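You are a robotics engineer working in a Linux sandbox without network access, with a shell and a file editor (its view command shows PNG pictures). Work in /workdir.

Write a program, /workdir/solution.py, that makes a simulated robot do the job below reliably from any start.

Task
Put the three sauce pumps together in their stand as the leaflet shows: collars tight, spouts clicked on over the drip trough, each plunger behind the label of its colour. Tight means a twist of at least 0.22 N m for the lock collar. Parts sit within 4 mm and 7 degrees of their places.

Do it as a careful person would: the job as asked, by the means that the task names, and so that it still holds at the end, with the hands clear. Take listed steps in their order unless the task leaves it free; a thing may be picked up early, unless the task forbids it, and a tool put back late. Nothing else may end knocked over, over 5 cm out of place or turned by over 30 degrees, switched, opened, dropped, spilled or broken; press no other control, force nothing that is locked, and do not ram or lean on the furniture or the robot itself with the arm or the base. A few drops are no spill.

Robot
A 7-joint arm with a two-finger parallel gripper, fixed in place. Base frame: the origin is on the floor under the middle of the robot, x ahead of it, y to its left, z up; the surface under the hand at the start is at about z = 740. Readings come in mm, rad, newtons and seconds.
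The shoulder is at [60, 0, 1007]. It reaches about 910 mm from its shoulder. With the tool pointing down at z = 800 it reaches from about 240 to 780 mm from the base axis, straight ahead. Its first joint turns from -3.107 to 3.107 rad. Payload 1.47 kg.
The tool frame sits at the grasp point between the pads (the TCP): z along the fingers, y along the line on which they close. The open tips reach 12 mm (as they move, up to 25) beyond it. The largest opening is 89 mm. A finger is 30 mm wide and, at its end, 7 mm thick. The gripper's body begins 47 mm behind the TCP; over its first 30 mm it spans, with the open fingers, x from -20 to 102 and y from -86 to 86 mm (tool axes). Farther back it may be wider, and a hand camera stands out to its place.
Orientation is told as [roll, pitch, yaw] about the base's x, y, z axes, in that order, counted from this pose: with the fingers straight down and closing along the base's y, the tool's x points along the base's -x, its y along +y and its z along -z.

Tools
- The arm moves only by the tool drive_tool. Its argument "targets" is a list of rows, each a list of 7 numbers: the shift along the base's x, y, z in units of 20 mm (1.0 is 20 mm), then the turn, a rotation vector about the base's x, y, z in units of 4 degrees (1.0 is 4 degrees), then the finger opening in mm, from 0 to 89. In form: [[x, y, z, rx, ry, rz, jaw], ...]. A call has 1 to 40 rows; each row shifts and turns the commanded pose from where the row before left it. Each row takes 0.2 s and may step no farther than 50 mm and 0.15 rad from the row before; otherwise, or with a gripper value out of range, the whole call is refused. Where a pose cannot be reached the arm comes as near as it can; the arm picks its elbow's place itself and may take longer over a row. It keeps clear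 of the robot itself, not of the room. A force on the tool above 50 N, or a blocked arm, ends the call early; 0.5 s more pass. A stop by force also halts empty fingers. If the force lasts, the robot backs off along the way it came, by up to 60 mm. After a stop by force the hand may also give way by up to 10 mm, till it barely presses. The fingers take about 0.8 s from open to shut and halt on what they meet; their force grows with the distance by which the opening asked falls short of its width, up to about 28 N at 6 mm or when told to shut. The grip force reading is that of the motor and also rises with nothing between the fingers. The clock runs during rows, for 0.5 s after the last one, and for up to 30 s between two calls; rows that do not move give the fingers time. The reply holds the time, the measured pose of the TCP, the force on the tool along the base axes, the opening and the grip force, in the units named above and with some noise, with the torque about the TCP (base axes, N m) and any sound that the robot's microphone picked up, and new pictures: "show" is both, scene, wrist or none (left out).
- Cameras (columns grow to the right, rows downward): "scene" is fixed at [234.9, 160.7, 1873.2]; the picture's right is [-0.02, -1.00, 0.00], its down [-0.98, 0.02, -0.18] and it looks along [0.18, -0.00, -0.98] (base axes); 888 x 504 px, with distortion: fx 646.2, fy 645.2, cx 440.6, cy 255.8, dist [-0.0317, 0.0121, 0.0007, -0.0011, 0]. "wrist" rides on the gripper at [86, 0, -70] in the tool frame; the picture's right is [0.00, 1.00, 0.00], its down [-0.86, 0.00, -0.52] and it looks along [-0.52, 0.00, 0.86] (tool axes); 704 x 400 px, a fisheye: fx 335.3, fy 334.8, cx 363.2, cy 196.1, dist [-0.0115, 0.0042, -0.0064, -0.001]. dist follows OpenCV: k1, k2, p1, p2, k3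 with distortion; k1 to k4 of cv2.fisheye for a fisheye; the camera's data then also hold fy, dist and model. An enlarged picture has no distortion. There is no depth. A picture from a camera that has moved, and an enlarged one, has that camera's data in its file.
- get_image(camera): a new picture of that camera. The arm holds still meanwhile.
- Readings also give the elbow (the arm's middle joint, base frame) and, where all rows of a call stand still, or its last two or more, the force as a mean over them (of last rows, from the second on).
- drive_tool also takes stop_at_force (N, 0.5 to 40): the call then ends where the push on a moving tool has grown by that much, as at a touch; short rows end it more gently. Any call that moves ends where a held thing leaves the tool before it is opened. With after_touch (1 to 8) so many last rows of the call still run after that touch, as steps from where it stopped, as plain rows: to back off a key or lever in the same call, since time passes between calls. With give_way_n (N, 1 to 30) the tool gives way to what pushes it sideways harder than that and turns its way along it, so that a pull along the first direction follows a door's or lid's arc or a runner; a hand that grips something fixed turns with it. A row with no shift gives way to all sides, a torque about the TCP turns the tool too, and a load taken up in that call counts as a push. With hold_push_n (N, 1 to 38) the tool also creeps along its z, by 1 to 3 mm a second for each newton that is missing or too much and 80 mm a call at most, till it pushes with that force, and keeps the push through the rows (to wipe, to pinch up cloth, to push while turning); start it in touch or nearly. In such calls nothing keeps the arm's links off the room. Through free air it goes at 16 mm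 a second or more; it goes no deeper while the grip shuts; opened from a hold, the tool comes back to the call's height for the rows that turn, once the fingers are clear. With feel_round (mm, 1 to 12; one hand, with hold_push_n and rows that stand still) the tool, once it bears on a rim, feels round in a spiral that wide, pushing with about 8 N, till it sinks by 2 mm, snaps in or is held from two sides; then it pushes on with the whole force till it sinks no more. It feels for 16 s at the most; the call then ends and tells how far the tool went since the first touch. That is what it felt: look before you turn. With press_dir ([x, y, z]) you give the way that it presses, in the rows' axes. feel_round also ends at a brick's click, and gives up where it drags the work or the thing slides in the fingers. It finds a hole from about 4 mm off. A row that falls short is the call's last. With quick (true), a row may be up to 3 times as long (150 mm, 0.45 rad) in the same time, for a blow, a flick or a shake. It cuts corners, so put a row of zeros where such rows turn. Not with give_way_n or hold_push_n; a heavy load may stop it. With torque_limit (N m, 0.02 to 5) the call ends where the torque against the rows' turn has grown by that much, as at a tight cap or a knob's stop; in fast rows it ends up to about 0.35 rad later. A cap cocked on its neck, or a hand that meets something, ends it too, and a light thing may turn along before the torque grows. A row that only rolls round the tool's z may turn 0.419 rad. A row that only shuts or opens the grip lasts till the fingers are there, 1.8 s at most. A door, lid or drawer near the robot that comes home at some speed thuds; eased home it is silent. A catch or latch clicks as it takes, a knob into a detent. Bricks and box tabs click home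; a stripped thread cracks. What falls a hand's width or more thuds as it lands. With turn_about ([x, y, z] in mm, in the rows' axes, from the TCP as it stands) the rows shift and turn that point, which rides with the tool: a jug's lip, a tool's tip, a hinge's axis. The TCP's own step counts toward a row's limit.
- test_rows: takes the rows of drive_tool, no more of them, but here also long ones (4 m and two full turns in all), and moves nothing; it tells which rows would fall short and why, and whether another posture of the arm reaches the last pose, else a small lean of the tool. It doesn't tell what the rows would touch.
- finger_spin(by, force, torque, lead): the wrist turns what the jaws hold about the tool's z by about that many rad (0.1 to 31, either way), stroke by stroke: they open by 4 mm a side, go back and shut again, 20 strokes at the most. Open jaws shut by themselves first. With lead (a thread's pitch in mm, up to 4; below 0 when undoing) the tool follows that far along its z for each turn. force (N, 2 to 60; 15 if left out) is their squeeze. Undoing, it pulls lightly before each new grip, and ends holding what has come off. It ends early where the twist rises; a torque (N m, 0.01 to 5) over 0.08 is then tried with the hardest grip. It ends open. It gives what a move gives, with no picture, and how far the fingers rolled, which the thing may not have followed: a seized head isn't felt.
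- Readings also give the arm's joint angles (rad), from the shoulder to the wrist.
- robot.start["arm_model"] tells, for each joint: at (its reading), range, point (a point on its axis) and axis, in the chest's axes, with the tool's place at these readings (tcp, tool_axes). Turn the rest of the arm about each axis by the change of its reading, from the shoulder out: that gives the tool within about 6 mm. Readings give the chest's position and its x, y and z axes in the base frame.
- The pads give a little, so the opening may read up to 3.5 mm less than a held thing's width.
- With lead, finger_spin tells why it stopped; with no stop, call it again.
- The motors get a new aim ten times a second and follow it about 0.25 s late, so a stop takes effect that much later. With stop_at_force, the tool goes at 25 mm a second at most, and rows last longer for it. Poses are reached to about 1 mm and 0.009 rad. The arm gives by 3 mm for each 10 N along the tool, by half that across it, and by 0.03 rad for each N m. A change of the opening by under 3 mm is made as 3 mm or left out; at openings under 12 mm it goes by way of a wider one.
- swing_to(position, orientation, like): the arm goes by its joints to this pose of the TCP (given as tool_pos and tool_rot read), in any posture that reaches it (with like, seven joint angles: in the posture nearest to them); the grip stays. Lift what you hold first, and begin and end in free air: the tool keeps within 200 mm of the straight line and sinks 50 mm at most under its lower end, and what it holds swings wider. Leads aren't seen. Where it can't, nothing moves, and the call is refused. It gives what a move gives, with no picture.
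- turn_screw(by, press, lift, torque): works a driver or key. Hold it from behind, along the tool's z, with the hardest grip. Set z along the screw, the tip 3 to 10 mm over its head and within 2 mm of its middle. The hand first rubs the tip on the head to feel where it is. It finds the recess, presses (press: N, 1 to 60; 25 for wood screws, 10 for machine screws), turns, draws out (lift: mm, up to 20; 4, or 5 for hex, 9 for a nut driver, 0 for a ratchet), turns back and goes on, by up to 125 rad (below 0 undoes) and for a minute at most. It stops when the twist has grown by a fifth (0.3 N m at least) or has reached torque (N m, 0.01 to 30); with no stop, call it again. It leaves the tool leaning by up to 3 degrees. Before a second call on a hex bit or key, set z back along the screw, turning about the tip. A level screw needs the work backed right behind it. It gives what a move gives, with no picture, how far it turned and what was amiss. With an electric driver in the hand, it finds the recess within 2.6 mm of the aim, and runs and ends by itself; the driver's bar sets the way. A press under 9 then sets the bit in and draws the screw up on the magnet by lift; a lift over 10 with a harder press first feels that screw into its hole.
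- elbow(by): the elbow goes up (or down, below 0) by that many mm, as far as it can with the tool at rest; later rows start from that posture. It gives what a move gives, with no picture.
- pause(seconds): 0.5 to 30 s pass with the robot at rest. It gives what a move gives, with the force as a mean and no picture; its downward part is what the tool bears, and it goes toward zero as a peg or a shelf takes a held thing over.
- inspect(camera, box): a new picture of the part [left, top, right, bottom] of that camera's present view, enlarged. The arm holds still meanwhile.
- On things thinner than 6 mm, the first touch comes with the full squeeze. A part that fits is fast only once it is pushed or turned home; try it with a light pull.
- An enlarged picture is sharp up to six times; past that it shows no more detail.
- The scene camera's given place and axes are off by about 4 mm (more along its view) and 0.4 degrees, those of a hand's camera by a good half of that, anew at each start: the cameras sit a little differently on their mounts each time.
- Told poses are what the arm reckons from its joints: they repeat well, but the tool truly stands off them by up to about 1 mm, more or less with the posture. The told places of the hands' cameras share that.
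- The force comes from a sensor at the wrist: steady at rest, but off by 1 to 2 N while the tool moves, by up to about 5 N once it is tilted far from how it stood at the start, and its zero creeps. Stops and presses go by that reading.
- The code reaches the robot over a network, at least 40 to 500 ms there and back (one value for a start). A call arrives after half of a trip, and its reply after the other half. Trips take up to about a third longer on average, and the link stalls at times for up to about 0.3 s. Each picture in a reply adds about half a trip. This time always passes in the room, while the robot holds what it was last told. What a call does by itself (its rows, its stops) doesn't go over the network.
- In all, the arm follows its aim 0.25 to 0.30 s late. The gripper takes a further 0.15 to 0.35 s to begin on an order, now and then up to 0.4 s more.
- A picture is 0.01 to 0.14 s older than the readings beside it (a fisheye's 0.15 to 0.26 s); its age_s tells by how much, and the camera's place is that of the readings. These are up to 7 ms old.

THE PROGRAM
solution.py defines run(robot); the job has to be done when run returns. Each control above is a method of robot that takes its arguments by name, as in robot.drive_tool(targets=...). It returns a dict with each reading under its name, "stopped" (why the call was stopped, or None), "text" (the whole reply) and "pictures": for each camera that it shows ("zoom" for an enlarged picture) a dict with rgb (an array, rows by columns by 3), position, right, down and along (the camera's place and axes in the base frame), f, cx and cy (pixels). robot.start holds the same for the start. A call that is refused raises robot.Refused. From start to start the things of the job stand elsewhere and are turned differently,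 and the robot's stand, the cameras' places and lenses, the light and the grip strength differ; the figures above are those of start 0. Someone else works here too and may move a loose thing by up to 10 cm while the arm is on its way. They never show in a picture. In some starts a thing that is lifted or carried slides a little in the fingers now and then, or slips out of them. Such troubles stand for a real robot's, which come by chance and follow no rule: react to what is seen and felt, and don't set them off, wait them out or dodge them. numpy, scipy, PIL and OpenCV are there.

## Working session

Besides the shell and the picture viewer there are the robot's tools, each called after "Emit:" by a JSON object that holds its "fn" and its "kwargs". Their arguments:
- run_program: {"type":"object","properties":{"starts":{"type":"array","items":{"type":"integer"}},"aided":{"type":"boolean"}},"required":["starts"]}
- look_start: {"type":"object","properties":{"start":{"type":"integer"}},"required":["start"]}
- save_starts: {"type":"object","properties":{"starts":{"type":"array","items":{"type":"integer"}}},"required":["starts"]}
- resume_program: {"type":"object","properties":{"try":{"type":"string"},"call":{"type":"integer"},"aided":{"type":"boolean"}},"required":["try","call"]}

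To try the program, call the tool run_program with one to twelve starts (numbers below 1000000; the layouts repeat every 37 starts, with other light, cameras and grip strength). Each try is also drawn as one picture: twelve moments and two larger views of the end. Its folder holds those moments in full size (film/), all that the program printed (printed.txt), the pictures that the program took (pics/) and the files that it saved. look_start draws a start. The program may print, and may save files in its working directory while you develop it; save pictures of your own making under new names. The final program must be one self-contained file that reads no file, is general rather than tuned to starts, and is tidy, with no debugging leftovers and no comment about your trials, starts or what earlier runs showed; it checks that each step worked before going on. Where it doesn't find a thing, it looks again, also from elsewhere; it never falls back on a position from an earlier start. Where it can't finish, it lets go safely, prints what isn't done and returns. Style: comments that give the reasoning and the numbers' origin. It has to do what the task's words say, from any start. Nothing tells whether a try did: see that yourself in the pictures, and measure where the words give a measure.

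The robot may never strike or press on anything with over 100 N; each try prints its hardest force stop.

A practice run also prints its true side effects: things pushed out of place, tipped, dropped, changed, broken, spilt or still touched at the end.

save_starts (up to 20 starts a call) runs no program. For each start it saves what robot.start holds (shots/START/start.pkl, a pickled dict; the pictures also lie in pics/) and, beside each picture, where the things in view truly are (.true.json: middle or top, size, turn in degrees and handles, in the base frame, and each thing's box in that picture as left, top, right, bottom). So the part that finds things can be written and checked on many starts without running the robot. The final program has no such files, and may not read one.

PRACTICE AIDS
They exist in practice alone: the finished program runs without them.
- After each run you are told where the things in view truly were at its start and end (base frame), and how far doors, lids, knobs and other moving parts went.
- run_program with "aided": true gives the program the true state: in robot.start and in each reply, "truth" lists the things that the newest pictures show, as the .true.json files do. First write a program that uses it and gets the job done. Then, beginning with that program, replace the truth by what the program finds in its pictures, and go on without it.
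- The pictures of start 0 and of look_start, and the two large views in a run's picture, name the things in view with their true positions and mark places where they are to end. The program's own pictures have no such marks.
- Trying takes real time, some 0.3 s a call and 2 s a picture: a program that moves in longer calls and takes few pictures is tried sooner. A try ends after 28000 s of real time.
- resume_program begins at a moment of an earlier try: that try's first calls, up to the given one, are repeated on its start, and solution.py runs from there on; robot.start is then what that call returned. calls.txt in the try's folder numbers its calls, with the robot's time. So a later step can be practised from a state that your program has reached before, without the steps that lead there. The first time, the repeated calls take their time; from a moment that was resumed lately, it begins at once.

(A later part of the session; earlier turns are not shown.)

```bash
cd /workdir && cat src/40_world.py src/50_arm.py
```

```text
# ---------------------------------------------------------------------------------------------
# What is known to be where.
# ---------------------------------------------------------------------------------------------

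MATS = (TRAY, PLAIN_MAT)
FIXTURES = (STAND, TRAY, LEAFLET, BASKET, PLAIN_MAT)
# In the order of the search: large things first, as pieces of them could pass for small ones.
COUNTS = {STAND: 1, TRAY: 1, LEAFLET: 1, BASKET: 1,
          JAR: 3, LID: 3, PLAIN_MAT: 1, TROUGH: 1, PLUNGER: 3, BARREL: 3, COLLAR: 3, SPOUT: 3}
# A score is 1 at par. A thing in the wrong pose, or clutter, scores up to about a half.
SURE, PLAIN, DOUBTFUL = 0.9, 0.68, 0.45
TABLE_TOP = box((-2000, 2000), (-2000, 2000), (TABLE - 100, TABLE))
GROUND = TABLE + MAT / 2
# Where else a part can come down: on the stand and trough, the holders, the jars and lids, the necks.
LEDGES = [TABLE + z for z in (32, 56, 122, 146)]


class Thing:
    def __init__(self, shape, T):
        self.shape, self.T, self.colour = shape, T, None
        self.examined = False           # searched for in all poses, from near
        self.seat = None                # where it has been put in
        self.fast = False               # screwed tight or clicked on

    @property
    def name(self):
        return f"{self.colour} {self.shape.name}" if self.colour else self.shape.name

    @property
    def middle(self):
        return apply(self.T, self.shape.middle)

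    @property
    def skin(self):
        return apply(self.T, self.shape.skin)

    @property
    def solids(self):
        return self.shape.at(self.T)


class Sighting(Thing):
    """A pose in which pictures may show a thing; `points` of its edges were in sight."""

    def __init__(self, shape, T, score=0.0, points=0):
        super().__init__(shape, T)
        self.score, self.points = score, points
        # Of two poses that suit equally well, the one that accounts for more edges is the true one.
        self.worth = (score - 0.3) * np.sqrt(points)

    @property
    def refuted(self):
        return self.points > 0 and self.score < DOUBTFUL


def likeliest(sightings):
    return max(sightings, key=lambda seen: seen.worth if seen.points else -np.inf)


class World:
    def __init__(self, views):
        """From pictures of the whole bench: the table is the largest patch of white and teal."""
        self.things, self.held, self.white = [], None, table_white(views)
        self.letdowns = []              # sightings that did not stand up to a closer look or a grip
        ticks = np.arange(-1100, 1100, 10.0)
        grid, votes = spots(ticks, ticks, TABLE), np.zeros(len(ticks) ** 2)
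        for view in views:
            seen = view.shows(grid)
            rgb = view.sample(view.rgb, view.project(grid[seen])) / self.white
            votes[seen] += np.where(has_tone(rgb, "teal") | (rgb.min(1) > 0.7), 1, -0.9)
        patches = (votes > 0).reshape(len(ticks), -1).astype(np.uint8)
        labels = cv2.connectedComponents(cv2.morphologyEx(patches, cv2.MORPH_OPEN, None))[1].ravel()
        self.table = ConvexHull(grid[labels == np.bincount(labels)[1:].argmax() + 1, :2]).equations

    # ----- the list of things -----

    def of(self, *shapes):
        return [t for t in self.things if t.shape in shapes]

    def loose(self):
        return [t for t in self.things if t.shape not in FIXTURES and not t.seat and t is not self.held]

    def missing(self):
        return [s for s in COUNTS if s not in FIXTURES and len(self.of(s)) < COUNTS[s]]

    def stack(self, base):
        """The thing and all that has been put on it, each after what it sits on."""
        return [base] + [t for top in self.things if top.seat and top.seat.base is base
                         for t in self.stack(top)]

    def solids(self, but=()):
        return [s for t in self.things if t not in but and t is not self.held for s in t.solids]

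    def move(self, thing, T):
        """Note a thing's new pose; what sits on it goes along."""
        change = T @ inv(thing.T)
        for t in self.stack(thing):
            t.T = change @ t.T

    def forget(self, thing):
        gone = self.stack(thing)
        self.things = [t for t in self.things if t not in gone]

    def add(self, thing, views):
        self.things.append(thing)
        self.read_colour(thing, views)
        log("found", thing.name, thing.middle, angle(thing.T[:3, 2], Z), getattr(thing, "score", 0)) #DBG

    # ----- what is possible -----

    def inside(self, points):
        """How far the points are inside the table's outline."""
        return -(points[..., :2] @ self.table[:, :2].T + self.table[:, 2]).max(-1)

    def rested(self, shape, T):
        """The pose raised or lowered till the shape just stands on the table or on a mat."""
        skin = apply(T, shape.skin)
        ground = np.full(len(skin), TABLE)
        for mat in (t.solids[0] for t in self.of(*MATS)):
            ground[(np.abs(mat.local(skin)) < mat.half - 3)[:, :2].all(1)] = TABLE + MAT
        return shifted(T, (ground - skin[:, 2]).max() * Z)

    def borne(self, shape, T, within, but=()):
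        """Whether the shape in this pose comes so near to the table or to a known thing."""
        return distance(self.solids(but) + [TABLE_TOP], apply(T, shape.skin)).min() < within

    def overlaps(self, shape, T, depth=4.0):
        """Whether the shape would reach into a known thing by more than a fit's error."""
        skin, middle = apply(T, np.vstack([shape.skin, shape.paint])), apply(T, shape.middle)
        for t in self.things:
            if t is self.held or (t.shape in MATS) != (shape in MATS):
                continue
            gap = norm(t.middle - middle)
            if gap < (200 if shape in MATS else 15) and (t.shape is shape or shape in MATS):
                return True
            if gap < t.shape.radius + shape.radius and distance(t.solids, skin).min() < -depth:
                return True
        return skin[:, 2].min() < TABLE - depth

    # ----- what pictures show of a thing in a given pose -----

    def between(self, views, place, radius, but=()):
        """The solids that may hide something within this radius of the place from these views."""
        rays = np.vstack([np.linspace(place, view.eye, 25) for view in views])
        return [s for s in self.solids(but) if s.distance(rays).min() < radius + 12]

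    def colours(self, points, views, others=()):
        """The colours, relative to the table's, at those of the points that the views show."""
        return np.vstack([view.sample(view.rgb, view.project(points))[view.shows(points, (), others)]
                          for view in views]) / self.white

    def read_colour(self, thing, views):
        colours = self.colours(apply(thing.T, thing.shape.paint), views, self.solids([thing]))
        if thing.shape is PLUNGER and len(colours) > 3:
            thing.colour = min(COLOURS, key=lambda name: abs(COLOURS[name] - hue(colours)))

    def judge(self, shape, T, views, shift=5.0, rise=0.7, tilt=2.0, reach=4.0, but=()):
        """Fit the shape near pose T, and score it by its edges and its colour."""
        others = self.between(views, apply(T, shape.middle), shape.radius, but)
        if shape in MATS:
            others = [s for s in others if s.T[2, 3] > TABLE + MAT]
        views = [view for view in views if view.share(shape, T, others) > 0.27]
        if not views:
            return Sighting(shape, T)
        slack = [shift, shift, rise, tilt, tilt, 5.0]
        T, support = fit(shape, T, views, slack, reach, others, sway=0.2 * (len(views) > 1))
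        suits = has_tone(self.colours(apply(T, shape.paint), views, others), shape.tone)
        tone = (suits.sum() + 0.8) / (len(suits) + 1)
        return Sighting(shape, T, support.mean() * tone / shape.par, len(support))

    def refine(self, thing, views):
        """Fit a loose thing anew and give the sighting. Most likely it stands squarely on the table
        or on a mat; any other pose has to be borne by something and suit the pictures better."""
        shape, but = thing.shape, [thing]
        rest = max(shape.rests, key=lambda rest: (shape.likes[:, :3, :3] @ rest[2, :3] @ thing.T[2, :3]).max())
        up = max(shape.likes[:, :3, :3] @ rest[2, :3], key=lambda up: up @ thing.T[2, :3])
        R = swing(thing.T[:3, :3] @ up, Z) @ thing.T[:3, :3]
        starts = [self.rested(shape, pose(thing.middle - R @ shape.middle, R))]
        if abs(up[2]) < 0.5 and not shape.period:           # few edges place a lying rod lengthwise
            starts += [starts[0] @ pose(d * Z) for d in (-5, 5)]
        best = likeliest([self.judge(shape, T, views, 3.0, 0.7, 0.4, but=but) for T in starts])
        for start in (best.T, thing.T):
            seen = self.judge(shape, start, views, 3.0, 4.0, 5.0, but=but)
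            if seen.score > best.score + 0.06 and self.borne(shape, seen.T, 4, but):
                best = seen
        if best.score > DOUBTFUL:
            thing.T = max(best.T, shifted(self.rested(shape, best.T), -1.0 * Z), key=lambda T: T[2, 3])
            self.read_colour(thing, views)
        return best

    # ----- searching -----

    def leads(self, shape, charts, poses, level, most, but=()):
        """Where the charts suggest the shape, in one of the poses on this level: (pose, eye) of
        the best few, without doubles and without what cannot be."""
        known = [s for s in self.solids([*but, *self.of(*MATS)]) if s.top > level + 15]
        poses = [shifted(T, level * Z) for T in poses]
        found = [(score, T, chart.eye) for chart in charts
                 for score, T in chart.search(shape, poses, known, 2 + most // (2 * len(poses)))]
        leads, marks = [], []
        for _, T, eye in sorted(found, key=lambda lead: -lead[0]):
            mark = apply(T, shape.middle + 30 * np.array([Z, -Z, X * (shape.period == 360)]))
            if self.inside(mark[2]) < (-60 if shape is BASKET else -15) or not self.borne(shape, T, 16):
                continue
            if all(np.abs(mark - m).max() > 5 for m in marks) and (but or not self.overlaps(shape, T, 9)):
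                leads.append((T, eye))
                marks.append(mark)
            if len(leads) == most:
                break
        return leads

    def follow_up(self, shape, leads, views):
        """Sightings of a part that may lean and lie at any height. One picture hardly tells how far
        off a lead is, so the best are also tried nearer to and farther from its camera."""
        def free(T):
            return self.judge(shape, T, views, 6.0, 8.0, 10.0, 5.0)

        sightings = sorted(((free(T), T, eye) for T, eye in leads), key=lambda item: -item[0].worth)
        return [likeliest([seen, free(seen.T)] + [free(shifted(T, d * unit(eye - seen.middle)))
                                                  for d in (-10, 10)]) for seen, T, eye in sightings[:6]]

    def admit(self, sightings, views, least):
        """Add the likeliest sightings that score this much as far as such things are missing, and
        give back the others that are possible."""
        for seen in sightings:
            for letdown in self.letdowns:
                if letdown.shape is seen.shape and np.abs(letdown.skin - seen.skin).max() < 15:
                    seen.score, seen.worth = seen.score - 0.12, seen.worth / 2
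        others = []
        for seen in sorted(sightings, key=lambda seen: -seen.worth):
            shape = seen.shape
            if LOG.get("all"): log("   lead", shape.name, seen.middle, angle(seen.T[:3, 2], Z), heading(seen.T[:3, 0]), seen.score, seen.worth, self.overlaps(shape, seen.T), self.borne(shape, seen.T, 6)) #DBG
            if len(self.of(shape)) < COUNTS[shape] and seen.score > 0.3:
                if not self.overlaps(shape, seen.T) and self.borne(shape, seen.T, 6):
                    self.add(seen, views) if seen.score > least else others.append(seen)
        return others

    def survey(self, charts, shapes=tuple(COUNTS)):
        """Search pictures from far for all that is missing, and give back the doubtful sightings.
        Upright things come first: they are the most, and once known they explain many edges."""
        views, doubtful = [chart.view for chart in charts], []
        for upright, shape in itertools.product((True, False), shapes):
            missing, fixed = COUNTS[shape] - len(self.of(shape)), shape in FIXTURES
            if missing:
                leads = self.leads(shape, charts, shape.rests[:1 if upright else None],
                                   TABLE if fixed else GROUND, 3 * missing + (3 if upright else 8))
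                rise, tilt = (0.7, 0.3) if fixed else (3.0, 2.0 if upright else 5.0)
                sightings = [self.judge(shape, T, views, 5.0, rise, tilt) for T, _ in leads]
                others = self.admit(sightings, views, DOUBTFUL if fixed and not upright else PLAIN)
                doubtful += [] if fixed or upright else others
        return doubtful

    def scour(self, shape, charts, hints):
        """Search pictures from near for a missing part, in ever less likely poses till it is surely
        found, and give back the doubtful sightings. Hints are poses that are worth a try."""
        views = [chart.view for chart in charts]
        sightings = self.follow_up(shape, [(T, views[0].eye) for T in hints], views)
        stages = [(shape.rests, GROUND), (shape.leanings, GROUND)]
        stages += [(shape.rests, level) for level in LEDGES] + [(shape.leanings, LEDGES[2])]
        for poses, level in stages:
            tops = [s.top for s in self.solids() if charts[0].covers(s.T[:3, 3])]
            if level == GROUND or any(abs(top - level) < 15 for top in tops):
                leads = self.leads(shape, charts, poses, level, min(8 + 2 * len(poses), 36))
                sightings += self.follow_up(shape, leads, views)
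                for seen in sightings:
                    seen.examined = True
                self.admit(copy.deepcopy(sightings, {id(shape): shape}), views, SURE)
            if shape not in self.missing():
                return []
        return self.admit(sightings, views, PLAIN)

    def follow_stand(self, charts):
        """Find the stand anew if it is no longer where it was; what is in it has gone along."""
        stand, views = self.of(STAND)[0], [chart.view for chart in charts]
        sightings = [self.judge(STAND, stand.T, views, 5.0, 0.5, 0.2, but=[stand])]
        if sightings[0].refuted:
            for T, _ in self.leads(STAND, charts, STAND.rests, TABLE, 8, self.stack(stand)):
                self.move(stand, T)
                sightings.append(self.judge(STAND, T, views, 5.0, 0.5, 0.2, but=[stand]))
            self.move(stand, max(sightings, key=lambda seen: seen.score - 0.1 * (seen is not sightings[0])).T)
            log("stand followed", stand.T[:3, 3], [round(s.score, 2) for s in sightings]) #DBG

# ---------------------------------------------------------------------------------------------
# The arm: reach, and moves.
# ---------------------------------------------------------------------------------------------

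class Trouble(Exception):
    """A step did not go as it should; the message says how."""


def rodrigues(vectors):
    return Rotation.from_rotvec(vectors).as_matrix()


class Chain:
    """The arm's joints as robot.start describes them, for many poses at a time."""

    def __init__(self, start):
        model = start["arm_model"]
        chest = pose(start["chest position"], np.array(start["chest axes"]).T)
        self.at, self.range = np.array(model["at"]), np.array(model["range"])
        self.points = apply(chest, model["point"])
        self.axes = unit(np.array(model["axis"]) @ chest[:3, :3].T)
        axes = Rotation.from_matrix(np.array(model["tool_axes"]).T).as_matrix()
        self.tool = chest @ pose(model["tcp"], axes)
        self.shoulder = self.points[1]

    def forward(self, q):
        """Tool poses, and each joint's point and axis."""
        T = np.tile(np.eye(4), (len(q), 1, 1))
        points, axes = np.zeros((2, len(q), 7, 3))
        for j, (point, axis) in enumerate(zip(self.points, self.axes)):
            points[:, j], axes[:, j] = T[:, :3, :3] @ point + T[:, :3, 3], T[:, :3, :3] @ axis
            step = np.tile(np.eye(4), (len(q), 1, 1))
            step[:, :3, :3] = rodrigues((q[:, j:j + 1] - self.at[j]) * axis)
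            step[:, :3, 3] = point - step[:, :3, :3] @ point
            T = T @ step
        return T @ self.tool, points, axes

    def split(self, T):
        """Tool poses as the arm feels them: distance and bearing from the shoulder, and twist.

        At twist 0 the camera points away from the robot and the last joint is in the middle of its
        range; it cannot pass the camera by the robot's side, at 180 degrees."""
        out, M = T[..., :2, 3] - self.shoulder[:2], T[..., :3, :3] @ DOWN
        bearing = heading(out.T)
        yaw = heading([M[..., 0, 0] + M[..., 1, 1], M[..., 1, 0] - M[..., 0, 1]])
        return norm(out, axis=-1), bearing, wrap(yaw + 180 - bearing)

    def join(self, radius, bearing, z, twist=0.0, tilt=(0, 0, 0)):
        """The pose with these; the tilt is a rotation vector in axes that turn with the bearing."""
        R = turn(Z, bearing)
        return pose(R @ (radius, 0, z) + self.shoulder * [1, 1, 0],
                    R @ turn(tilt) @ turn(Z, twist + 180) @ DOWN)

    def solve(self, poses):
        """Joint angles with the elbow up, whether they will do, and the joints' points."""
        poses = np.array(poses)
        q = np.tile([0, 0.2, 0, 1.9, 0, 1.0, 0], (len(poses), 1))
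        _, bearing, twist = self.split(poses)
        q[:, 0], q[:, 6] = rad(bearing), -rad(twist)
        free = [0, 1, 3, 4, 5, 6]
        for _ in range(24):
            T, points, axes = self.forward(q)
            turned = Rotation.from_matrix(poses[:, :3, :3] @ T[:, :3, :3].transpose(0, 2, 1))
            error = np.hstack([poses[:, :3, 3] - T[:, :3, 3], 200 * turned.as_rotvec()])
            J = np.concatenate([np.cross(axes, T[:, None, :3, 3] - points), 200 * axes], 2)[:, free]
            step = np.linalg.solve(J @ J.transpose(0, 2, 1) + 30 * np.eye(6), J @ error[..., None])
            q[:, free] += step[..., 0] / np.maximum(1, np.abs(step).max(1) / 0.4)
        # The margins leave room for corrections. The elbow is straight at about 0.4 rad and swings
        # aside near its fold, and the wrist whirls round where it is straight, at 0 rad.
        fine = (norm(error, axis=1) < 1.5) & (q[:, 3] > 0.65) & (q[:, 3] < 2.85) & (q[:, 5] > 0.2)
        fine &= ((q > self.range[:, 0] + 0.15) & (q < self.range[:, 1] - 0.15)).all(1)
        return q, fine, points


class Arm:
    """Moves the tool and keeps the latest readings."""

    def __init__(self, robot):
        self.robot, self.chain = robot, Chain(robot.start)
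        self.jaw, self.heard = OPEN, ""
        self.read(robot.start)

    def read(self, reply):
        self.T = pose(reply["tool_pos"], Rotation.from_euler("xyz", reply["tool_rot"]).as_matrix() @ DOWN)
        self.width, self.force = reply["grip_width"], np.array(reply["force"])
        self.joints, self.elbow = np.array(reply["joint angles"]), np.array(reply["elbow"])
        self.stopped = reply["stopped"]
        self.heard += " ".join(line for line in reply["text"].split("\n") if line.startswith("heard"))
        LOG["t"] = reply["t"] #DBG
        if self.stopped or "heard" in reply["text"]: log("  arm", self.p, self.width, self.force, (self.stopped or "")[:70], [x for x in reply["text"].split("\n") if "heard" in x]) #DBG
        return reply

    @property
    def p(self):
        return self.T[:3, 3]

    def rows(self, poses, stride):
        """Rows through the poses: at most `stride` mm and, within the tool's limit, 7 degrees each."""
        rows, last = [], self.T
        for T in poses:
            shift, spin = T[:3, 3] - last[:3, 3], rotvec(T[:3, :3] @ last[:3, :3].T)
            n = int(max(1, np.ceil(norm(shift) / stride), np.ceil(norm(spin) / rad(7))))
            rows += [[*(shift / n / 20), *(np.degrees(spin) / n / 4), self.jaw]] * n
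            last = T
        return [[float(value) for value in row] for row in rows]

    def drive(self, poses, stride=40.0, rest=0, **options):
        """Go through the poses and rest for so many rows; False if the call was stopped."""
        rows = self.rows(poses, stride) + [[0.0] * 6 + [float(self.jaw)]] * rest
        for first in range(0, len(rows), 40):
            self.read(self.robot.drive_tool(targets=rows[first:first + 40], **options))
            if self.stopped:
                return False
        return True

    def settle(self, T):
        """Poses are reached to about 1 mm; correct what is left by the reading."""
        for _ in range(3):
            if norm(T[:3, 3] - self.p) < 0.25 and norm(rotvec(T[:3, :3] @ self.T[:3, :3].T)) < 0.004:
                break
            self.drive([T], rest=1)

    def grip(self, jaw):
        self.jaw = float(np.clip(jaw, 0, OPEN))
        self.drive([], rest=3)

    def raise_elbow(self):
        """The arm lets its elbow drift aside, which uses up the last joint's range."""
        _, fine, points = self.chain.solve([self.T])
        if fine[0] and norm(points[0, 3] - self.elbow) > 90:
            self.read(self.robot.elbow(by=200))
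```

```bash
cd /workdir && cat src/55_plan.py
```

```text
# ---------------------------------------------------------------------------------------------
# Planning: how to hold a part, and which way to go.
# ---------------------------------------------------------------------------------------------

PAD = 15.0          # half of a finger's width
BACK = 50.0         # the fingers come and go along their own direction over this distance
HIGH = 80.0         # the first look at a part is from this much higher still
GAPS = (7.0, 3.5)   # between an open finger and the part, with room and without


class Grip:
    """The tool's pose in a part's frame, the part's width there, and how poor a hold it is."""

    def __init__(self, G, width, cost=0.0):
        self.G, self.width, self.cost = G, width, cost

    def jaw(self, gap):
        return min(self.width + 2 * gap, OPEN)


def clearances(solids, balls):
    """For each solid, the room that it leaves to each set of balls (x, y, z, radius)."""
    centres = balls[..., :3].reshape(-1, 3)
    low, high = centres.min(0), centres.max(0)
    room = [np.full(balls.shape[:-2], 1e3)]
    for s in solids:
        size = np.abs(s.T[:3, :3]) @ s.half + 75
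        if (s.T[:3, 3] + size > low).all() and (s.T[:3, 3] - size < high).all():
            room.append((s.distance(balls[..., :3]) - balls[..., 3]).min(-1))
    return np.array(room)


def carried(poses, balls):
    """The balls, given in the tool frame, at each of these tool poses."""
    centres = balls[:, :3] @ poses[..., :3, :3].swapaxes(-1, -2) + poses[..., None, :3, 3]
    return np.concatenate([centres, np.broadcast_to(balls[:, 3:], centres.shape[:-1] + (1,))], -1)


def grips(shape, width, zone, floor, places, tilts, frame=np.eye(4), cost=0.0):
    """Grips that close along the y of `frame`. The pads can bear on the zone (x from, to; z from,
    to), and their lowest corner is at z = floor; their ends are tried at each x of `places` and
    each tilt about y. The part's symmetry gives the rest."""
    zone = spots(np.arange(zone[0], zone[1] + 0.1, 2), 0, np.arange(zone[2], zone[3] + 0.1))
    own, middle = shape.solids, apply(inv(frame), shape.middle)
    for x, tilt in itertools.product(places, sorted({*tilts, *np.negative(tilts)})):
        R = turn(Y, tilt)
        end = np.array([x, 0, floor + PAD * abs(R[2, 0])])
        across, _, behind = ((zone - end) @ R).T
        depth = np.minimum(np.minimum(PAD - np.abs(across), behind), 38 - behind)
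        touched = zone[depth > 1]
        # Without 6 mm of contact the part would swing round between the pads.
        if depth.max() < 3.5 or norm(np.ptp(touched, axis=0)) < 4:
            continue
        poor = cost + 5 / min(depth.max(), 10) + abs(touched[:, 0].mean() - middle[0]) / 40
        for flip in (0, 180) if shape.period == 360 else (0,):
            G = frame @ pose(end + tip(width) * R[:, 2], R @ turn(Z, flip) @ DOWN)
            way = np.array([G @ pose(-d * Z) for d in (0, 12, 24, 36)])
            shut = clearances(own, carried(G, hand_balls(width + 0.2)))
            if min(shut.min(), clearances(own, carried(way, hand_balls(width + 7))).min()) > 0:
                yield Grip(G, width, poor)


def about(x, degrees):
    return pose((x, 0, 0), turn(Z, degrees))


# The floors keep the fingers off what the part stands on, before and after it is put in. The
# costlier grips are for parts that stand far off, hemmed in, or have fallen over.
GRIPS = {
    TROUGH: [*grips(TROUGH, 40, (-120, 120, 1, 19), 5, (-60, -30, 0, 30, 60), (0, 15, 30), about(0, 90))],
    JAR: [*grips(JAR, 56, (-53, 53, 0, 110), 84, (-40, -20, 0, 20, 40), (0, 15, 30, 45)),
          *grips(JAR, 56, (-53, 53, 0, 110), 92, (-40, -20, 0, 20, 40), (15, 30, 45, 60), cost=0.5),
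          *grips(JAR, 2.5, (-20, 20, 0, 110), 88, (-4, 0, 4), (0, 15, 30, 45), about(58.75, 90), 3.0),
          *grips(JAR, 2.5, (-20, 20, 0, 110), 88, (-4, 0, 4), (0, 15, 30, 45), about(58.75, -90), 3.0)],
    LID: [*grips(LID, 60, (-54, 54, 8, 16), 4.5, (-30, -15, 0, 15, 30), (0, 15, 30, 45)),
          *(g for a in range(0, 180, 30)
            for g in grips(LID, 32, (0, 0, 16, 27), 18, (-10, 0, 10), (0, 15, 30), about(NECK, a), 6.0))],
    BARREL: [*grips(BARREL, 24, (0, 0, 117, 129), 118, (-10, -6.5, -3, 0, 3, 6.5, 10), (0, 15, 30, 45, 60, 75)),
             *grips(BARREL, 24, (0, 0, 22, 112), 60, (-7, -2, 2, 7), (45, 60, 75, 90, 105, 120, 135), cost=2.0)],
    COLLAR: [*grips(COLLAR, 45.6, (0, 0, 0, 16), 4, (-10, -5, 0, 5, 10), (0, 15, 30, 45, 60))],
    SPOUT: [*grips(SPOUT, 20, (-10, 10, 0, 28), 7, (-8, 0, 8), (0, 15, 30, 45)),
            *grips(SPOUT, 20, (-10, 10, 0, 28), 7, (-6, 0, 6), (30, 45, 60), about(0, 90), 1.5)],
    PLUNGER: [*grips(PLUNGER, 34, (0, 0, 80, 89), 75, (-8, 0, 8), (0, 15, 30, 45)),
              *grips(PLUNGER, 34, (0, 0, 80, 89), 66, (-8, -4, 0, 4, 8), (45, 60, 75), cost=1.0),
              *grips(PLUNGER, 19.4, (0, 0, 50, 78), 47, (-8, -5, 5, 8), (90, 105), cost=4.0),
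              *(g for a in (-90, 90) for g in grips(PLUNGER, 11, (-6, 6, 11, 16), 10.7, (0,), (0,),
                                                    pose((0, 0, 85.5), turn(X, a)), 5.0))],
}


class Stances:
    """The tool poses in which each grip can take a part from one of these poses, or leave it there.
    The fingers need this much room."""

    def __init__(self, chain, grips, poses, solids, room=1.2):
        self.grips, self.solids, self.room, self.found = grips, solids + [TABLE_TOP], room, {}
        self.tools = poses @ np.array([g.G for g in grips])[:, None]
        self.costs = np.full(self.tools.shape[:2], np.inf)
        down = self.tools[..., 2, 2] < -0.25
        if down.any():
            tools = self.tools[down]
            q, fine, _ = chain.solve(np.vstack([tools, tools @ pose(-BACK * Z) + pose(HIGH * Z) - pose()]))
            q, fine = q[:len(tools)], fine[:len(tools)] & fine[len(tools):]
            lean, view = (np.degrees(np.arccos(np.clip(-tools[:, 2, :3] @ v, -1, 1)))
                          for v in (Z, CAMERA[:3, 2]))
            # Best is a hand that points down, with its camera looking down and its joints mid-range.
            cost = (lean / 30) ** 2 + 0.5 * (view / 45) ** 2 + (q[:, 6] / 2.2) ** 2
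            cost += np.maximum(0, np.abs(q[:, 3] - 1.8) - 0.7) * 3 + np.maximum(0, 0.5 - q[:, 5]) * 4
            self.costs[down] = np.where(fine, cost, np.inf)

    def prefer(self, T):
        """Make the present direction of the hand a little cheaper, so that a plan is kept."""
        cos = (np.einsum("...ij,ij", self.tools[..., :3, :3], T[:3, :3]) - 1) / 2
        self.costs -= 0.6 * (cos > np.cos(rad(10)))

    def best(self, k):
        """For grip k: (cost, tool pose, opening) of its best stance that leaves the hand room."""
        if k not in self.found:
            grip, usable = self.grips[k], np.isfinite(self.costs[k])
            tools, self.found[k] = self.tools[k, usable], (np.inf, None, None)
            ups = np.array([pose(d * Z) - pose() for d in (0, 12, 25, 50, 80)])
            backs = tools[:, None] @ np.array([pose(-d * Z) for d in (0, 20, BACK)])
            for gap in GAPS if usable.any() else ():
                ways = (np.hstack([backs, backs[:, -1:] + ups[3:]]), tools[:, None] + ups)
                balls = np.hstack([carried(way, hand_balls(jaw))
                                   for way, jaw in zip(ways, (grip.jaw(gap), grip.width))])
                # The fingers' place and size are well known; the rest of the hand needs more room.
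                balls[..., FINGER_BALLS:, 3] += 3.5
                room = clearances(self.solids, balls.reshape(len(tools), -1, 4))
                costs = self.costs[k, usable] + (np.maximum(0, 8 - room) ** 2).sum(0) / 25
                costs = np.where(room.min(0) > self.room, costs + (GAPS[0] - gap) / 3, np.inf)
                if costs.min() < self.found[k][0]:
                    self.found[k] = costs.min(), tools[costs.argmin()], grip.jaw(gap)
        return self.found[k]


class Plan:
    """The cheapest grip that suits both the stances for taking a part and those for leaving it."""

    def __init__(self, takes, leaves, limit=np.inf):
        self.cost = np.inf
        least = takes.costs.min(1) + leaves.costs.min(1) + [g.cost for g in takes.grips]
        for k in np.argsort(least):
            if least[k] >= min(self.cost, limit):
                break
            taking, take, jaw = takes.best(k)
            cost = taking + takes.grips[k].cost + (leaves.best(k)[0] if take is not None else 0)
            if cost < self.cost:
                self.cost, self.grip, self.take, self.jaw = cost, takes.grips[k], take, jaw
                _, self.leave, self.release = leaves.best(k)


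def route(arm, goal, balls, solids, floor):
    """Tool poses from over the present one to over the goal, in an arc about the robot. It is high
    enough to leave the balls (the hand and its load) 18 mm of room and, on the way, above `floor`.
    """
    chain, ends = arm.chain, np.array([arm.T, goal])
    radius, bearing, twist = chain.split(ends)
    twist[0] += 360 * round((-np.degrees(arm.joints[6]) - twist[0]) / 360)
    # A tilt that stays the same for the tool, not for the arm, keeps a load upright as it turns.
    leans = [rotvec(swing(-Z, turn(Z, -b - w) @ T[:3, 2])) for T, b, w in zip(ends, bearing, twist)]
    tilts = [turn(Z, w) @ lean for w, lean in zip(twist, leans)]
    best = None
    for detour, upright in itertools.product((False, True), (True, False)):
        # On the detour the hand turns only at 450 mm from the shoulder, where it turns most freely.
        stops = np.array([radius[0], 450, 450, radius[1]]) if detour else np.linspace(*radius, 4)
        length = np.hypot(rad(np.ptp(bearing)) * stops.max(), 3 * np.abs(np.diff(stops)).max())
        spin = np.ptp(twist) + np.ptp(bearing) + np.degrees(norm(leans[1] - leans[0]))
        s = np.linspace(0, 1, 2 * int(max(length / 32, spin / 7 * (1 + 2 * detour), 1)) + 3)
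        poses = []
        for here, done in zip(s, np.clip(3 * s - 1, 0, 1) if detour else s):
            mix = np.array([1 - done, done])
            tilt = turn(Z, mix @ twist) @ (mix @ leans) if upright else mix @ tilts
            z, b = np.array([1 - here, here]) @ np.column_stack([ends[:, 2, 3], bearing])
            poses.append(chain.join(np.interp(3 * here, range(4), stops), b, z, mix @ twist, tilt))
        poses = np.array(poses)
        away = norm(poses[:, None, :2, 3] - ends[:, :2, 3], axis=-1).min(1) > 30
        for _ in range(60):
            placed = carried(poses, balls)
            low = clearances(solids, placed).min(0) < 18
            low |= away & ((placed[..., 2] - placed[..., 3]).min(1) < floor)
            if not low.any():
                break
            # The rows cut corners, so the neighbours go up too; and the way has no dips.
            z = poses[:, 2, 3]
            for i in np.flatnonzero(low):
                near = np.abs(np.arange(len(s)) - i)
                z = np.maximum(z, poses[i, 2, 3] + 8 - 25 * np.maximum(near - 2, 0))
            poses[:, 2, 3] = np.minimum(np.maximum.accumulate(z), np.maximum.accumulate(z[::-1])[::-1])
        q, fine, _ = chain.solve(poses)
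        faults = (~fine).sum() + (np.abs(np.diff(q, axis=0)).max(1) > 0.3).sum()
        if best is None or faults < best[0]:
            best = faults, poses[::2]
        if not faults:
            break
    if best[0]: log("  route faults", best[0], len(best[1])) #DBG
    return best[1]
```

```bash
cd /workdir && cat src/60_job.py
```

```text
# ---------------------------------------------------------------------------------------------
# The job.
# ---------------------------------------------------------------------------------------------

# The leaflet's steps: the part, what it goes on, where its foot comes to rest there, and how far it
# goes in or over. A collar first rests on the start of its thread.
STEPS = [(TROUGH, STAND, [(-85, 0, 8)], 4),
         (JAR, STAND, [(35, y, 8) for y in BAYS], 30),
         (LID, JAR, [(0, 0, 102.5)], 8),
         (BARREL, LID, [(NECK, 0, -85)], 112),
         (COLLAR, LID, [(NECK, 0, 25.7)], 19),
         (SPOUT, LID, [(PORT, 0, 16)], 9),
         (PLUNGER, BARREL, [(0, 0, 79)], 50)]
THREAD = 6.5        # how far a collar goes down its thread, in two turns
TWIST = 0.3         # N m: a third over the 0.22 that counts as tight


class Seat:
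    """A place for a part on another thing: one of the leaflet's, or one to rest it on for a while."""

    def __init__(self, shape, base, offset, depth, final=True):
        self.shape, self.base, self.offset, self.depth, self.final = shape, base, offset, depth, final

    @property
    def T(self):
        return self.base.T @ self.offset


class Job:
    def __init__(self, robot):
        self.robot, self.arm, self.fix = robot, Arm(robot), pose()
        self.lens = View(robot.start["pictures"]["wrist"], pose())
        self.world = World([View(robot.start["pictures"]["scene"], pose())])
        self.labels = None                          # their colours, bay by bay
        self.grip = self.errand = self.like = None  # how the held part is held, and where it goes

    # ----- moving -----

    def drive(self, poses, **options):
        """Drive, and see that the load is still there; False if the call was stopped."""
        done, thing = self.arm.drive(poses, **options), self.world.held
        if thing:
            thing.T = self.arm.T @ inv(self.grip.G)
            gone = "left the tool" in (self.arm.stopped or "") and self.arm.width < 1.5
            if gone or abs(self.arm.width - self.grip.width) > 4.5:
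                self.world.held = None
                self.world.forget(thing)
                raise Trouble(f"the {thing.name} slipped out of the fingers")
        return done

    def move(self, poses, **options):
        """A move that should meet nothing."""
        if not self.drive(poses, **options):
            raise Trouble(f"a move was {self.arm.stopped}")

    def go(self, goal, jaw=None, down=True):
        """Go up, over to the goal and, if wanted, down to it."""
        arm, thing = self.arm, self.world.held
        balls = np.vstack([hand_balls(arm.width), hand_balls(jaw or arm.width)[:FINGER_BALLS]])
        if thing:
            load = apply(inv(self.grip.G), thing.shape.skin)
            balls = np.vstack([balls, np.insert(load, 3, 0.0, axis=1)])
        # A load clears the cloths on the table; an empty hand clears all loose things, wherever
        # they may have been put since.
        floor = TABLE + (60 if thing else 150)
        way = route(arm, goal, balls, self.world.solids(), floor)
        if way[0][2, 3] > arm.p[2] + 5:
            self.move(way[:1], stride=20)
        arm.raise_elbow()
        arm.jaw = jaw or arm.jaw
        self.move(way[1:], rest=1)
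        if down and arm.p[2] > goal[2, 3] + 2:
            self.move([goal], stride=25, rest=1)

    def let_go(self, jaw):
        self.world.held = None
        self.arm.grip(jaw)
        self.move([self.arm.T @ pose(-BACK * Z)], stride=12, rest=1)

    # ----- looking -----

    def look(self, points=None):
        """An enlarged picture from the hand: of these points, or as wide as a square one gets."""
        frame = np.array(self.lens.rgb.shape[1::-1])
        size, centre = frame[1] - 8, self.lens.centre
        if points is not None:
            pixels = np.clip(self.lens.project(points, self.arm.T @ CAMERA), 0, frame)
            size = np.clip(np.ptp(pixels, axis=0).max() + 40, 160, size)
            centre = (pixels.min(0) + pixels.max(0)) / 2
        corner = np.clip(centre - size / 2, 0, frame - size)
        reply = self.robot.inspect(camera="wrist", box=[int(v) for v in (*corner, *corner + int(size))])
        LOG["n"] += 1 #DBG
        LOG["looks"].append(dict(tool=self.arm.T, jaw=self.arm.width, fix=self.fix, white=self.world.white, table=self.world.table, things=[(t.shape.name, t.T, t.colour, t.seat is not None, t is self.world.held) for t in self.world.things])) #DBG
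        pickle.dump(LOG["looks"], open("looks.pkl", "wb")) #DBG
        return View(reply["pictures"]["zoom"], self.fix, self.arm.T, self.arm.width)

    def look_down(self, bearings, radius=500.0):
        """Pictures straight down on the bench from 530 mm above it, where one spans 35 degrees of
        bearing to each side. Tilting the hand by 31 degrees makes its camera look straight down."""
        views, here = [], self.arm.chain.split(self.arm.T)[1]
        for bearing in sorted(bearings, reverse=bool(here > np.mean(bearings))):
            goal = self.arm.chain.join(radius, bearing, TABLE + 456, tilt=(0, rad(-31), 0))
            self.go(goal, None if self.world.held else OPEN)
            views.append(self.look())
            if self.world.held:
                views[-1].hand += self.world.held.solids
        return views

    def bearings(self, first=-84):
        """Those at which the table lies."""
        fan = np.arange(first, 99, 28)
        places = np.array([self.arm.chain.join(520, bearing, TABLE)[:3, 3] for bearing in fan])
        return fan[self.world.inside(places) > -80]

    def charts(self, views):
        return [Chart(view, self.world.white, view.eye, 440) for view in views]

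    def get_ready(self):
        """Find the stand, true the hand's camera on it, read its labels and find the rest."""
        for first in (-84, -70):
            views = self.look_down(self.bearings(first))
            self.world = world = World(views)
            charts = self.charts(views)
            for shape in (STAND, LEAFLET):
                world.find(shape, charts, shape.rests, DOUBTFUL)
            if world.of(STAND):
                break
        else:
            raise Trouble("the stand is not to be seen")
        # Turning the hand over one place turns the error of the camera's mount with it, which
        # tells that error from the stand's place.
        stand, near = world.of(STAND)[0], []
        radius, bearing, _ = self.arm.chain.split(stand.T)
        for twist in (100, 0, -100):
            self.go(self.arm.chain.join(radius, bearing, TABLE + 260, twist))
            near.append(self.look())
        stand.T, support = fit(STAND, stand.T, near, [4, 4, 1, 0.2, 0.2, 2],
                               mount=[2.5, 2.5, 5, 0.3, 0.3, 0.3])
        self.fix = inv(near[0].told) @ near[0].camera
        self.labels = [colour_name(world.colours(apply(stand.T, points), near)) for points in LABELS]
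        log("stand", stand.T[:3, 3], heading(stand.T[:3, 0]), support, "fix", self.fix[:3, 3], self.labels) #DBG
        for view in views:
            view.camera = view.told @ self.fix
        world.take_stock(self.charts(views))

    def review(self, views):
        """Drop what is no longer where it was, and search for all that is missing."""
        world = self.world
        for thing in world.loose():
            score = world.refine(thing, views)
            if score is not None and score < DOUBTFUL:
                log("gone", thing.name, thing.middle, score) #DBG
                world.forget(thing)
        for seat in self.open_seats():
            if len(world.of(seat.shape)) < COUNTS[seat.shape]:
                thing = Thing(seat.shape, seat.T, self.label(seat))
                if self.sits(thing, seat, views, PLAIN):
                    world.things.append(thing)
                    thing.seat = seat
        world.take_stock(self.charts(views))

    def sits(self, thing, seat, views, least):
        """Whether the pictures show the part in the seat."""
        shape = thing.shape
        T, score = self.world.judge(shape, seat.T, views, 2.5, 2.5, 2.5, but=[thing])
        off = apply(T, shape.middle) - apply(seat.T, shape.middle)
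        log("sits?", thing.name, score, off, angle(T[:3, 2], Z), wrap(heading(T[:3, 0]) - heading(seat.T[:3, 0]))) #DBG
        return (score or 0) > least and np.abs(off).max() < 4 and angle(T[:3, 2], Z) < 5

    # ----- choosing -----

    def label(self, seat):
        """The colour that a part in this seat has to have."""
        y = apply(inv(self.world.of(STAND)[0].T), seat.T[:3, 3])[1]
        return self.labels[np.abs(y - np.array(BAYS)).argmin()] if seat.shape is PLUNGER else None

    def open_seats(self):
        """The empty seats of the first step that is not complete."""
        for shape, under, places, depth in STEPS:
            taken = [t.seat.T for t in self.world.of(shape) if t.seat]
            seats = [Seat(shape, base, pose(p), depth) for base in self.world.of(under) for p in places]
            seats = [s for s in seats if all(norm((s.T - T)[:3, 3]) > 1 for T in taken)]
            if seats:
                return seats
        return []

    def stances(self, thing, T, grips=None):
        return Stances(self.arm.chain, grips or GRIPS[thing.shape], T @ thing.shape.likes,
                       self.world.solids([thing]))

    def resting_places(self, thing):
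        """Where a part can be put down for a new grip: an empty holder, or a free spot on a mat."""
        shape, world, seats = thing.shape, self.world, []
        others = [s for s in world.solids([thing]) if s.T[2, 3] > TABLE + MAT]
        for tray, (x, y, radius, top) in itertools.product(world.of(TRAY), HOLDERS):
            above = apply(tray.T, [(x, y, top + 20)])
            if shape is (BARREL if radius > 12 else PLUNGER) and distance(others, above) > 12:
                seats.append(Seat(shape, tray, pose((x, y, MAT)), top - MAT, False))
        rest = shape.rests[1 if shape in (BARREL, PLUNGER) else 0]
        for yaw in range(0, shape.period or (45 if shape is COLLAR else 360), 45):
            free = []
            for mat, p in itertools.product(world.of(*MATS), spots(*[range(-105, 106, 35)] * 2, MAT)):
                seat = Seat(shape, mat, pose(p, turn(Z, yaw)) @ rest, 0, False)
                skin = apply(seat.T, shape.skin[::3])
                if np.abs(apply(inv(mat.T), skin)[:, :2]).max() < 128:
                    room = distance(others, skin).min()
                    ease = min(room, 70) - abs(self.arm.chain.split(seat.T)[0] - 480) / 4
                    free += [(ease, seat)] * bool(room > 15)
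            seats += [max(free, key=lambda item: item[0])[1]] if free else []
        return seats

    def choose(self, things, seats, again=False):
        """The cheapest (plan, part, seat) that puts one of the parts into one of the seats, or else
        onto a resting place from which it can be put in."""
        best, limit = None, np.inf
        takes = {thing: self.stances(thing, thing.T) for thing in things}
        leaves = {seat: self.stances(things[0], seat.T) for seat in seats}
        pairs = [(t, s) for t in things for s in seats if not s.final or t.colour == self.label(s)]
        if again:
            takes[things[0]].prefer(self.arm.T)
        for thing, seat in pairs:
            # Filling the farthest seat first spares carrying parts over those that are in.
            gain = norm(seat.T[:3, 3] - np.mean([t.middle for t in things], axis=0)) / 100
            plan = Plan(takes[thing], leaves[seat], limit + gain)
            if plan.cost - gain < limit:
                best, limit = (plan, thing, seat), plan.cost - gain
        for thing in things if best is None and not again else ():
            for place in self.resting_places(thing):
                between = self.stances(thing, place.T)
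                first = Plan(takes[thing], between, limit)
                cost = first.cost + min((Plan(between, leaves[s], limit - first.cost).cost
                                         for t, s in pairs if t is thing and first.cost < limit),
                                        default=np.inf)
                if cost < limit:
                    best, limit = (first, thing, place), cost
        if best is None:
            raise Trouble(f"there is no way to take hold of a {things[0].name} and put it in")
        log("plan", best[1].name, best[1].middle, "final" if best[2].final else "REST", best[2].T[:3, 3], best[0].cost, "w", best[0].grip.width, best[0].jaw, "lean", angle(best[0].take[:3, 2], -Z), angle(best[0].leave[:3, 2], -Z), "twist", self.arm.chain.split(best[0].take)[2], self.arm.chain.split(best[0].leave)[2]) #DBG
        return best

    # ----- taking and leaving -----

    def fetch(self, things, seats):
        """Take up a part for one of the seats, after a look from above it and one from close by."""
        arm, world, views = self.arm, self.world, []
        plan, thing, seat = self.choose(things, seats)
        for height in (HIGH, 0.0):
            ready = shifted(plan.take @ pose(-BACK * Z), height * Z)
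            self.go(ready, plan.jaw, down=not height)
            views.append(self.look(None if height else thing.skin))
            before = thing.T #DBG
            score = world.refine(thing, views)
            log("refined", thing.name, score, thing.middle, thing.middle - apply(before, thing.shape.middle), angle(thing.T[:3, 2], Z)) #DBG
            if (score is None and not height) or (score is not None and score < DOUBTFUL):
                raise Trouble(f"the {thing.name} is not where it was")
            for other in world.loose() if height else (): #DBG
                if other is not thing and norm(other.middle - thing.middle) < 220: #DBG
                    T, sc = world.judge(other.shape, other.T, views, 3.0, but=[other]) #DBG
                    log("    near", other.name, sc, (T - other.T)[:3, 3]) #DBG
            plan, thing, seat = self.choose([thing], [seat], again=True)
        ready = plan.take @ pose(-BACK * Z)
        if norm(ready[:3, 3] - arm.p) > 15 or norm(ready[:3, :3] - arm.T[:3, :3]) > 0.2:
            self.go(ready, plan.jaw)
        arm.jaw = plan.jaw
        self.move([ready])
        if not self.drive([plan.take], stride=5, stop_at_force=4):
            short = norm(arm.p - plan.take[:3, 3])
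            if short > 3:
                plan.grip.cost += 1
                self.let_go(plan.jaw)
                raise Trouble(f"the fingers met something {short:.0f} mm short of the {thing.name}")
        arm.settle(arm.T if arm.stopped else plan.take)
        arm.grip(plan.grip.width - 10)
        log("gripped", arm.p - plan.take[:3, 3], arm.width, arm.force) #DBG
        if not max(plan.grip.width - 4, 0.8) < arm.width < plan.grip.width + 2.5:
            plan.grip.cost += 1
            self.let_go(plan.jaw)
            raise Trouble(f"the fingers did not close on the {thing.name} as they should")
        world.held, self.errand = thing, seat
        self.grip = Grip(plan.grip.G, plan.grip.width)
        self.like = inv(seat.T) @ plan.leave @ inv(plan.grip.G)
        self.move([shifted(arm.T, 20 * Z)], stride=7)

    def see_load(self, view):
        """Measure how the part sits in the fingers. They fix it along the line on which they close;
        it can have slid along the pads, and turned about that line."""
        thing, tool = self.world.held, self.arm.T
        frame = tool @ pose((tip(self.grip.width) - 8) * Z)
        T, support = fit(thing.shape, thing.T, [view], [1.5, 0.8, 1.5, 1.0, 1.0, 0.5], 2.5, frame=frame)
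        first = support #DBG
        sag = -unit(tool[2, :3] * [1, 0, 1])
        for slide, spin in itertools.product((0, 6, 12), (0, -8, 8)) if support < 0.6 else [(0, 0)]:
            start = frame @ pose(slide * sag, turn(Y, spin)) @ inv(frame) @ thing.T
            slid, better = fit(thing.shape, start, [view], [5, 1, 5, 1.5, 7, 1], 4.0, frame=frame)
            if better > support + 0.05:
                T, support = slid, better - 0.05
        d = inv(frame) @ T @ inv(thing.T) @ frame #DBG
        log("load", thing.name, first, support, d[:3, 3], np.degrees(rotvec(d[:3, :3]))) #DBG
        if support > 0.25:
            thing.T, self.grip = T, Grip(inv(T) @ tool, self.grip.width)
        view.hand += thing.solids

    def see_base(self, base, view):
        """Measure where the thing stands that the part goes on. A jar has 4 mm of play in its bay."""
        world, lowest = self.world, base
        while lowest.seat and lowest.seat.base.seat:
            lowest = lowest.seat.base
        # The fit starts from level and from the known height, so that its errors do not add up.
        height = lowest.seat.T[2, 3] if lowest.seat else TABLE
        world.move(lowest, pose((*lowest.T[:2, 3], height), turn(Z, heading(lowest.T[:3, 0]))))
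        T, score = world.judge(base.shape, base.T, [view], 3.0, 0.5, 0.2, but=[base])
        log("base", base.name, score, (T - base.T)[:3, 3], wrap(heading(T[:3, 0]) - heading(base.T[:3, 0]))) #DBG
        if (score or 0) < 0.25:
            return False
        world.move(lowest, T @ inv(base.T) @ lowest.T)
        return True

    def deliver(self):
        """Carry the held part to its seat, sight both in one picture, and lower it in by feel."""
        arm, thing, seat = self.arm, self.world.held, self.errand
        # A lid hides the jar under it, so it is held back from the camera's side.
        stance = seat.T @ self.like @ self.grip.G
        aside = -unit(stance[:3, 0] * [1, 1, 0]) * (70 if seat.base.shape is JAR else 0)
        self.go(shifted(stance, (seat.depth + 22) * Z + aside), down=False)
        view = self.look(None if seat.base.shape in FIXTURES else np.vstack([thing.skin, seat.base.skin]))
        self.see_load(view)
        seen = self.see_base(seat.base, view) if seat.depth else True
        stance = seat.T @ self.like @ self.grip.G
        jaw = Stances(arm.chain, [self.grip], (seat.T @ self.like)[None],
                      self.world.solids(), room=-1.0).best(0)[2]
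        if jaw is None:
            log("BLOCKED") #DBG
            jaw = self.grip.jaw(GAPS[1])
        over = shifted(stance, (seat.depth + 6) * Z)
        self.move([shifted(over, (arm.p[2] - over[2, 3]) * Z), over], stride=20, rest=1)
        arm.settle(over)
        arm.heard = ""
        high = self.lower(stance)
        log("lowered", high, arm.p - stance[:3, 3], arm.force) #DBG
        if high > 4:
            self.move([over], stride=10)
            raise Trouble(f"the {thing.name} stuck {high:.0f} mm above its seat")
        if seat.final and thing.shape is SPOUT:
            self.click()
        self.let_go(jaw)
        thing.T = seat.T
        if seat.final:
            thing.seat = seat
            if not self.sits(thing, seat, [self.look(thing.skin)], 0.25):
                log("NOT SEATED?") #DBG

    def lower(self, stance):
        """Go down till the load bears; gives how far above the stance that is. The last rows are
        short for a soft touch, and a second, firmer push gets a part past a chamfer."""
        arm = self.arm
        if arm.p[2] < stance[2, 3] + 16 or self.drive([shifted(stance, 8 * Z)], stride=5, stop_at_force=5):
            self.drive([shifted(stance, -8 * Z)], stride=2, stop_at_force=5)
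        if arm.p[2] > stance[2, 3] + 4:
            log("firmer", arm.p - stance[:3, 3], arm.force) #DBG
            self.drive([shifted(stance, -8 * Z)], stride=4, stop_at_force=9)
        return arm.p[2] - stance[2, 3]

    def click(self):
        """Push a spout on till it snaps; push fits take 6 to 24 N."""
        for force in (12, 18, 26):
            if "snap" not in self.arm.heard:
                self.drive([shifted(self.arm.T, -14 * Z)], stride=2, stop_at_force=force)
        self.world.held.fast = "snap" in self.arm.heard
        log("click", self.world.held.fast, self.arm.p) #DBG

    def tighten(self, collar):
        """Screw a collar down, with the hand upright on the neck's axis."""
        arm, grip = self.arm, Grip(pose((0, 0, 4.5 + tip(45.6)), DOWN), 45.6)
        collar.T = collar.seat.T
        stances = self.stances(collar, collar.T, [grip])
        stances.prefer(arm.T)
        _, stance, jaw = stances.best(0)
        if stance is None:
            raise Trouble("there is no room to turn the collar")
        self.go(stance @ pose(-BACK * Z), jaw)
        if not self.drive([stance], stride=5, stop_at_force=4):
            self.let_go(jaw)
            raise Trouble("the fingers met something on their way to the collar")
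        arm.settle(stance)
        rolled = 0.0
        while rolled < 30 and not arm.stopped:
            reply = arm.read(self.robot.finger_spin(by=16, force=15, torque=TWIST, lead=2.8))
            rolled += reply["fingers rolled"]
        log("spun", rolled, arm.p - stance[:3, 3], arm.stopped) #DBG
        self.let_go(arm.width)
        collar.fast = True
        collar.T = shifted(collar.seat.T, -THREAD * Z)
        T, sc = self.world.judge(COLLAR, collar.T, [self.look(collar.skin)], 2.5, 3.0, 2.5, but=[collar]) #DBG
        log("collar", sc, (T - collar.T)[:3, 3], angle(T[:3, 2], Z)) #DBG

    # ----- the whole -----

    def step(self):
        """Do the next thing; False if nothing is left."""
        world, seats = self.world, self.open_seats()
        slack = [t for t in world.of(COLLAR) if t.seat and not t.fast]
        if world.held:
            self.deliver()
        elif slack:
            self.tighten(slack[0])
        elif seats:
            things = [t for t in world.loose() if t.shape is seats[0].shape]
            if not things:
                self.review(self.look_down(self.bearings()))
                raise Trouble(f"a {seats[0].shape.name} is missing")
            self.fetch(things, seats)
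        return bool(seats or slack)

    def work(self):
        self.get_ready()
        for _ in range(12):
            try:
                while self.step():
                    pass
                return
            except Trouble as trouble:
                log("TROUBLE", trouble) #DBG
                print(f"{trouble}; looking again".capitalize())
                if not self.world.held:
                    here = self.arm.chain.split(self.arm.T)[1]
                    self.review(self.look_down([here - 12, here + 12]))


def run(robot):
    job = Job(robot)
    job.work()
    log("END", time.process_time()) #DBG
    job.look_down([job.arm.chain.split(job.world.of(STAND)[0].T)[1]])
```

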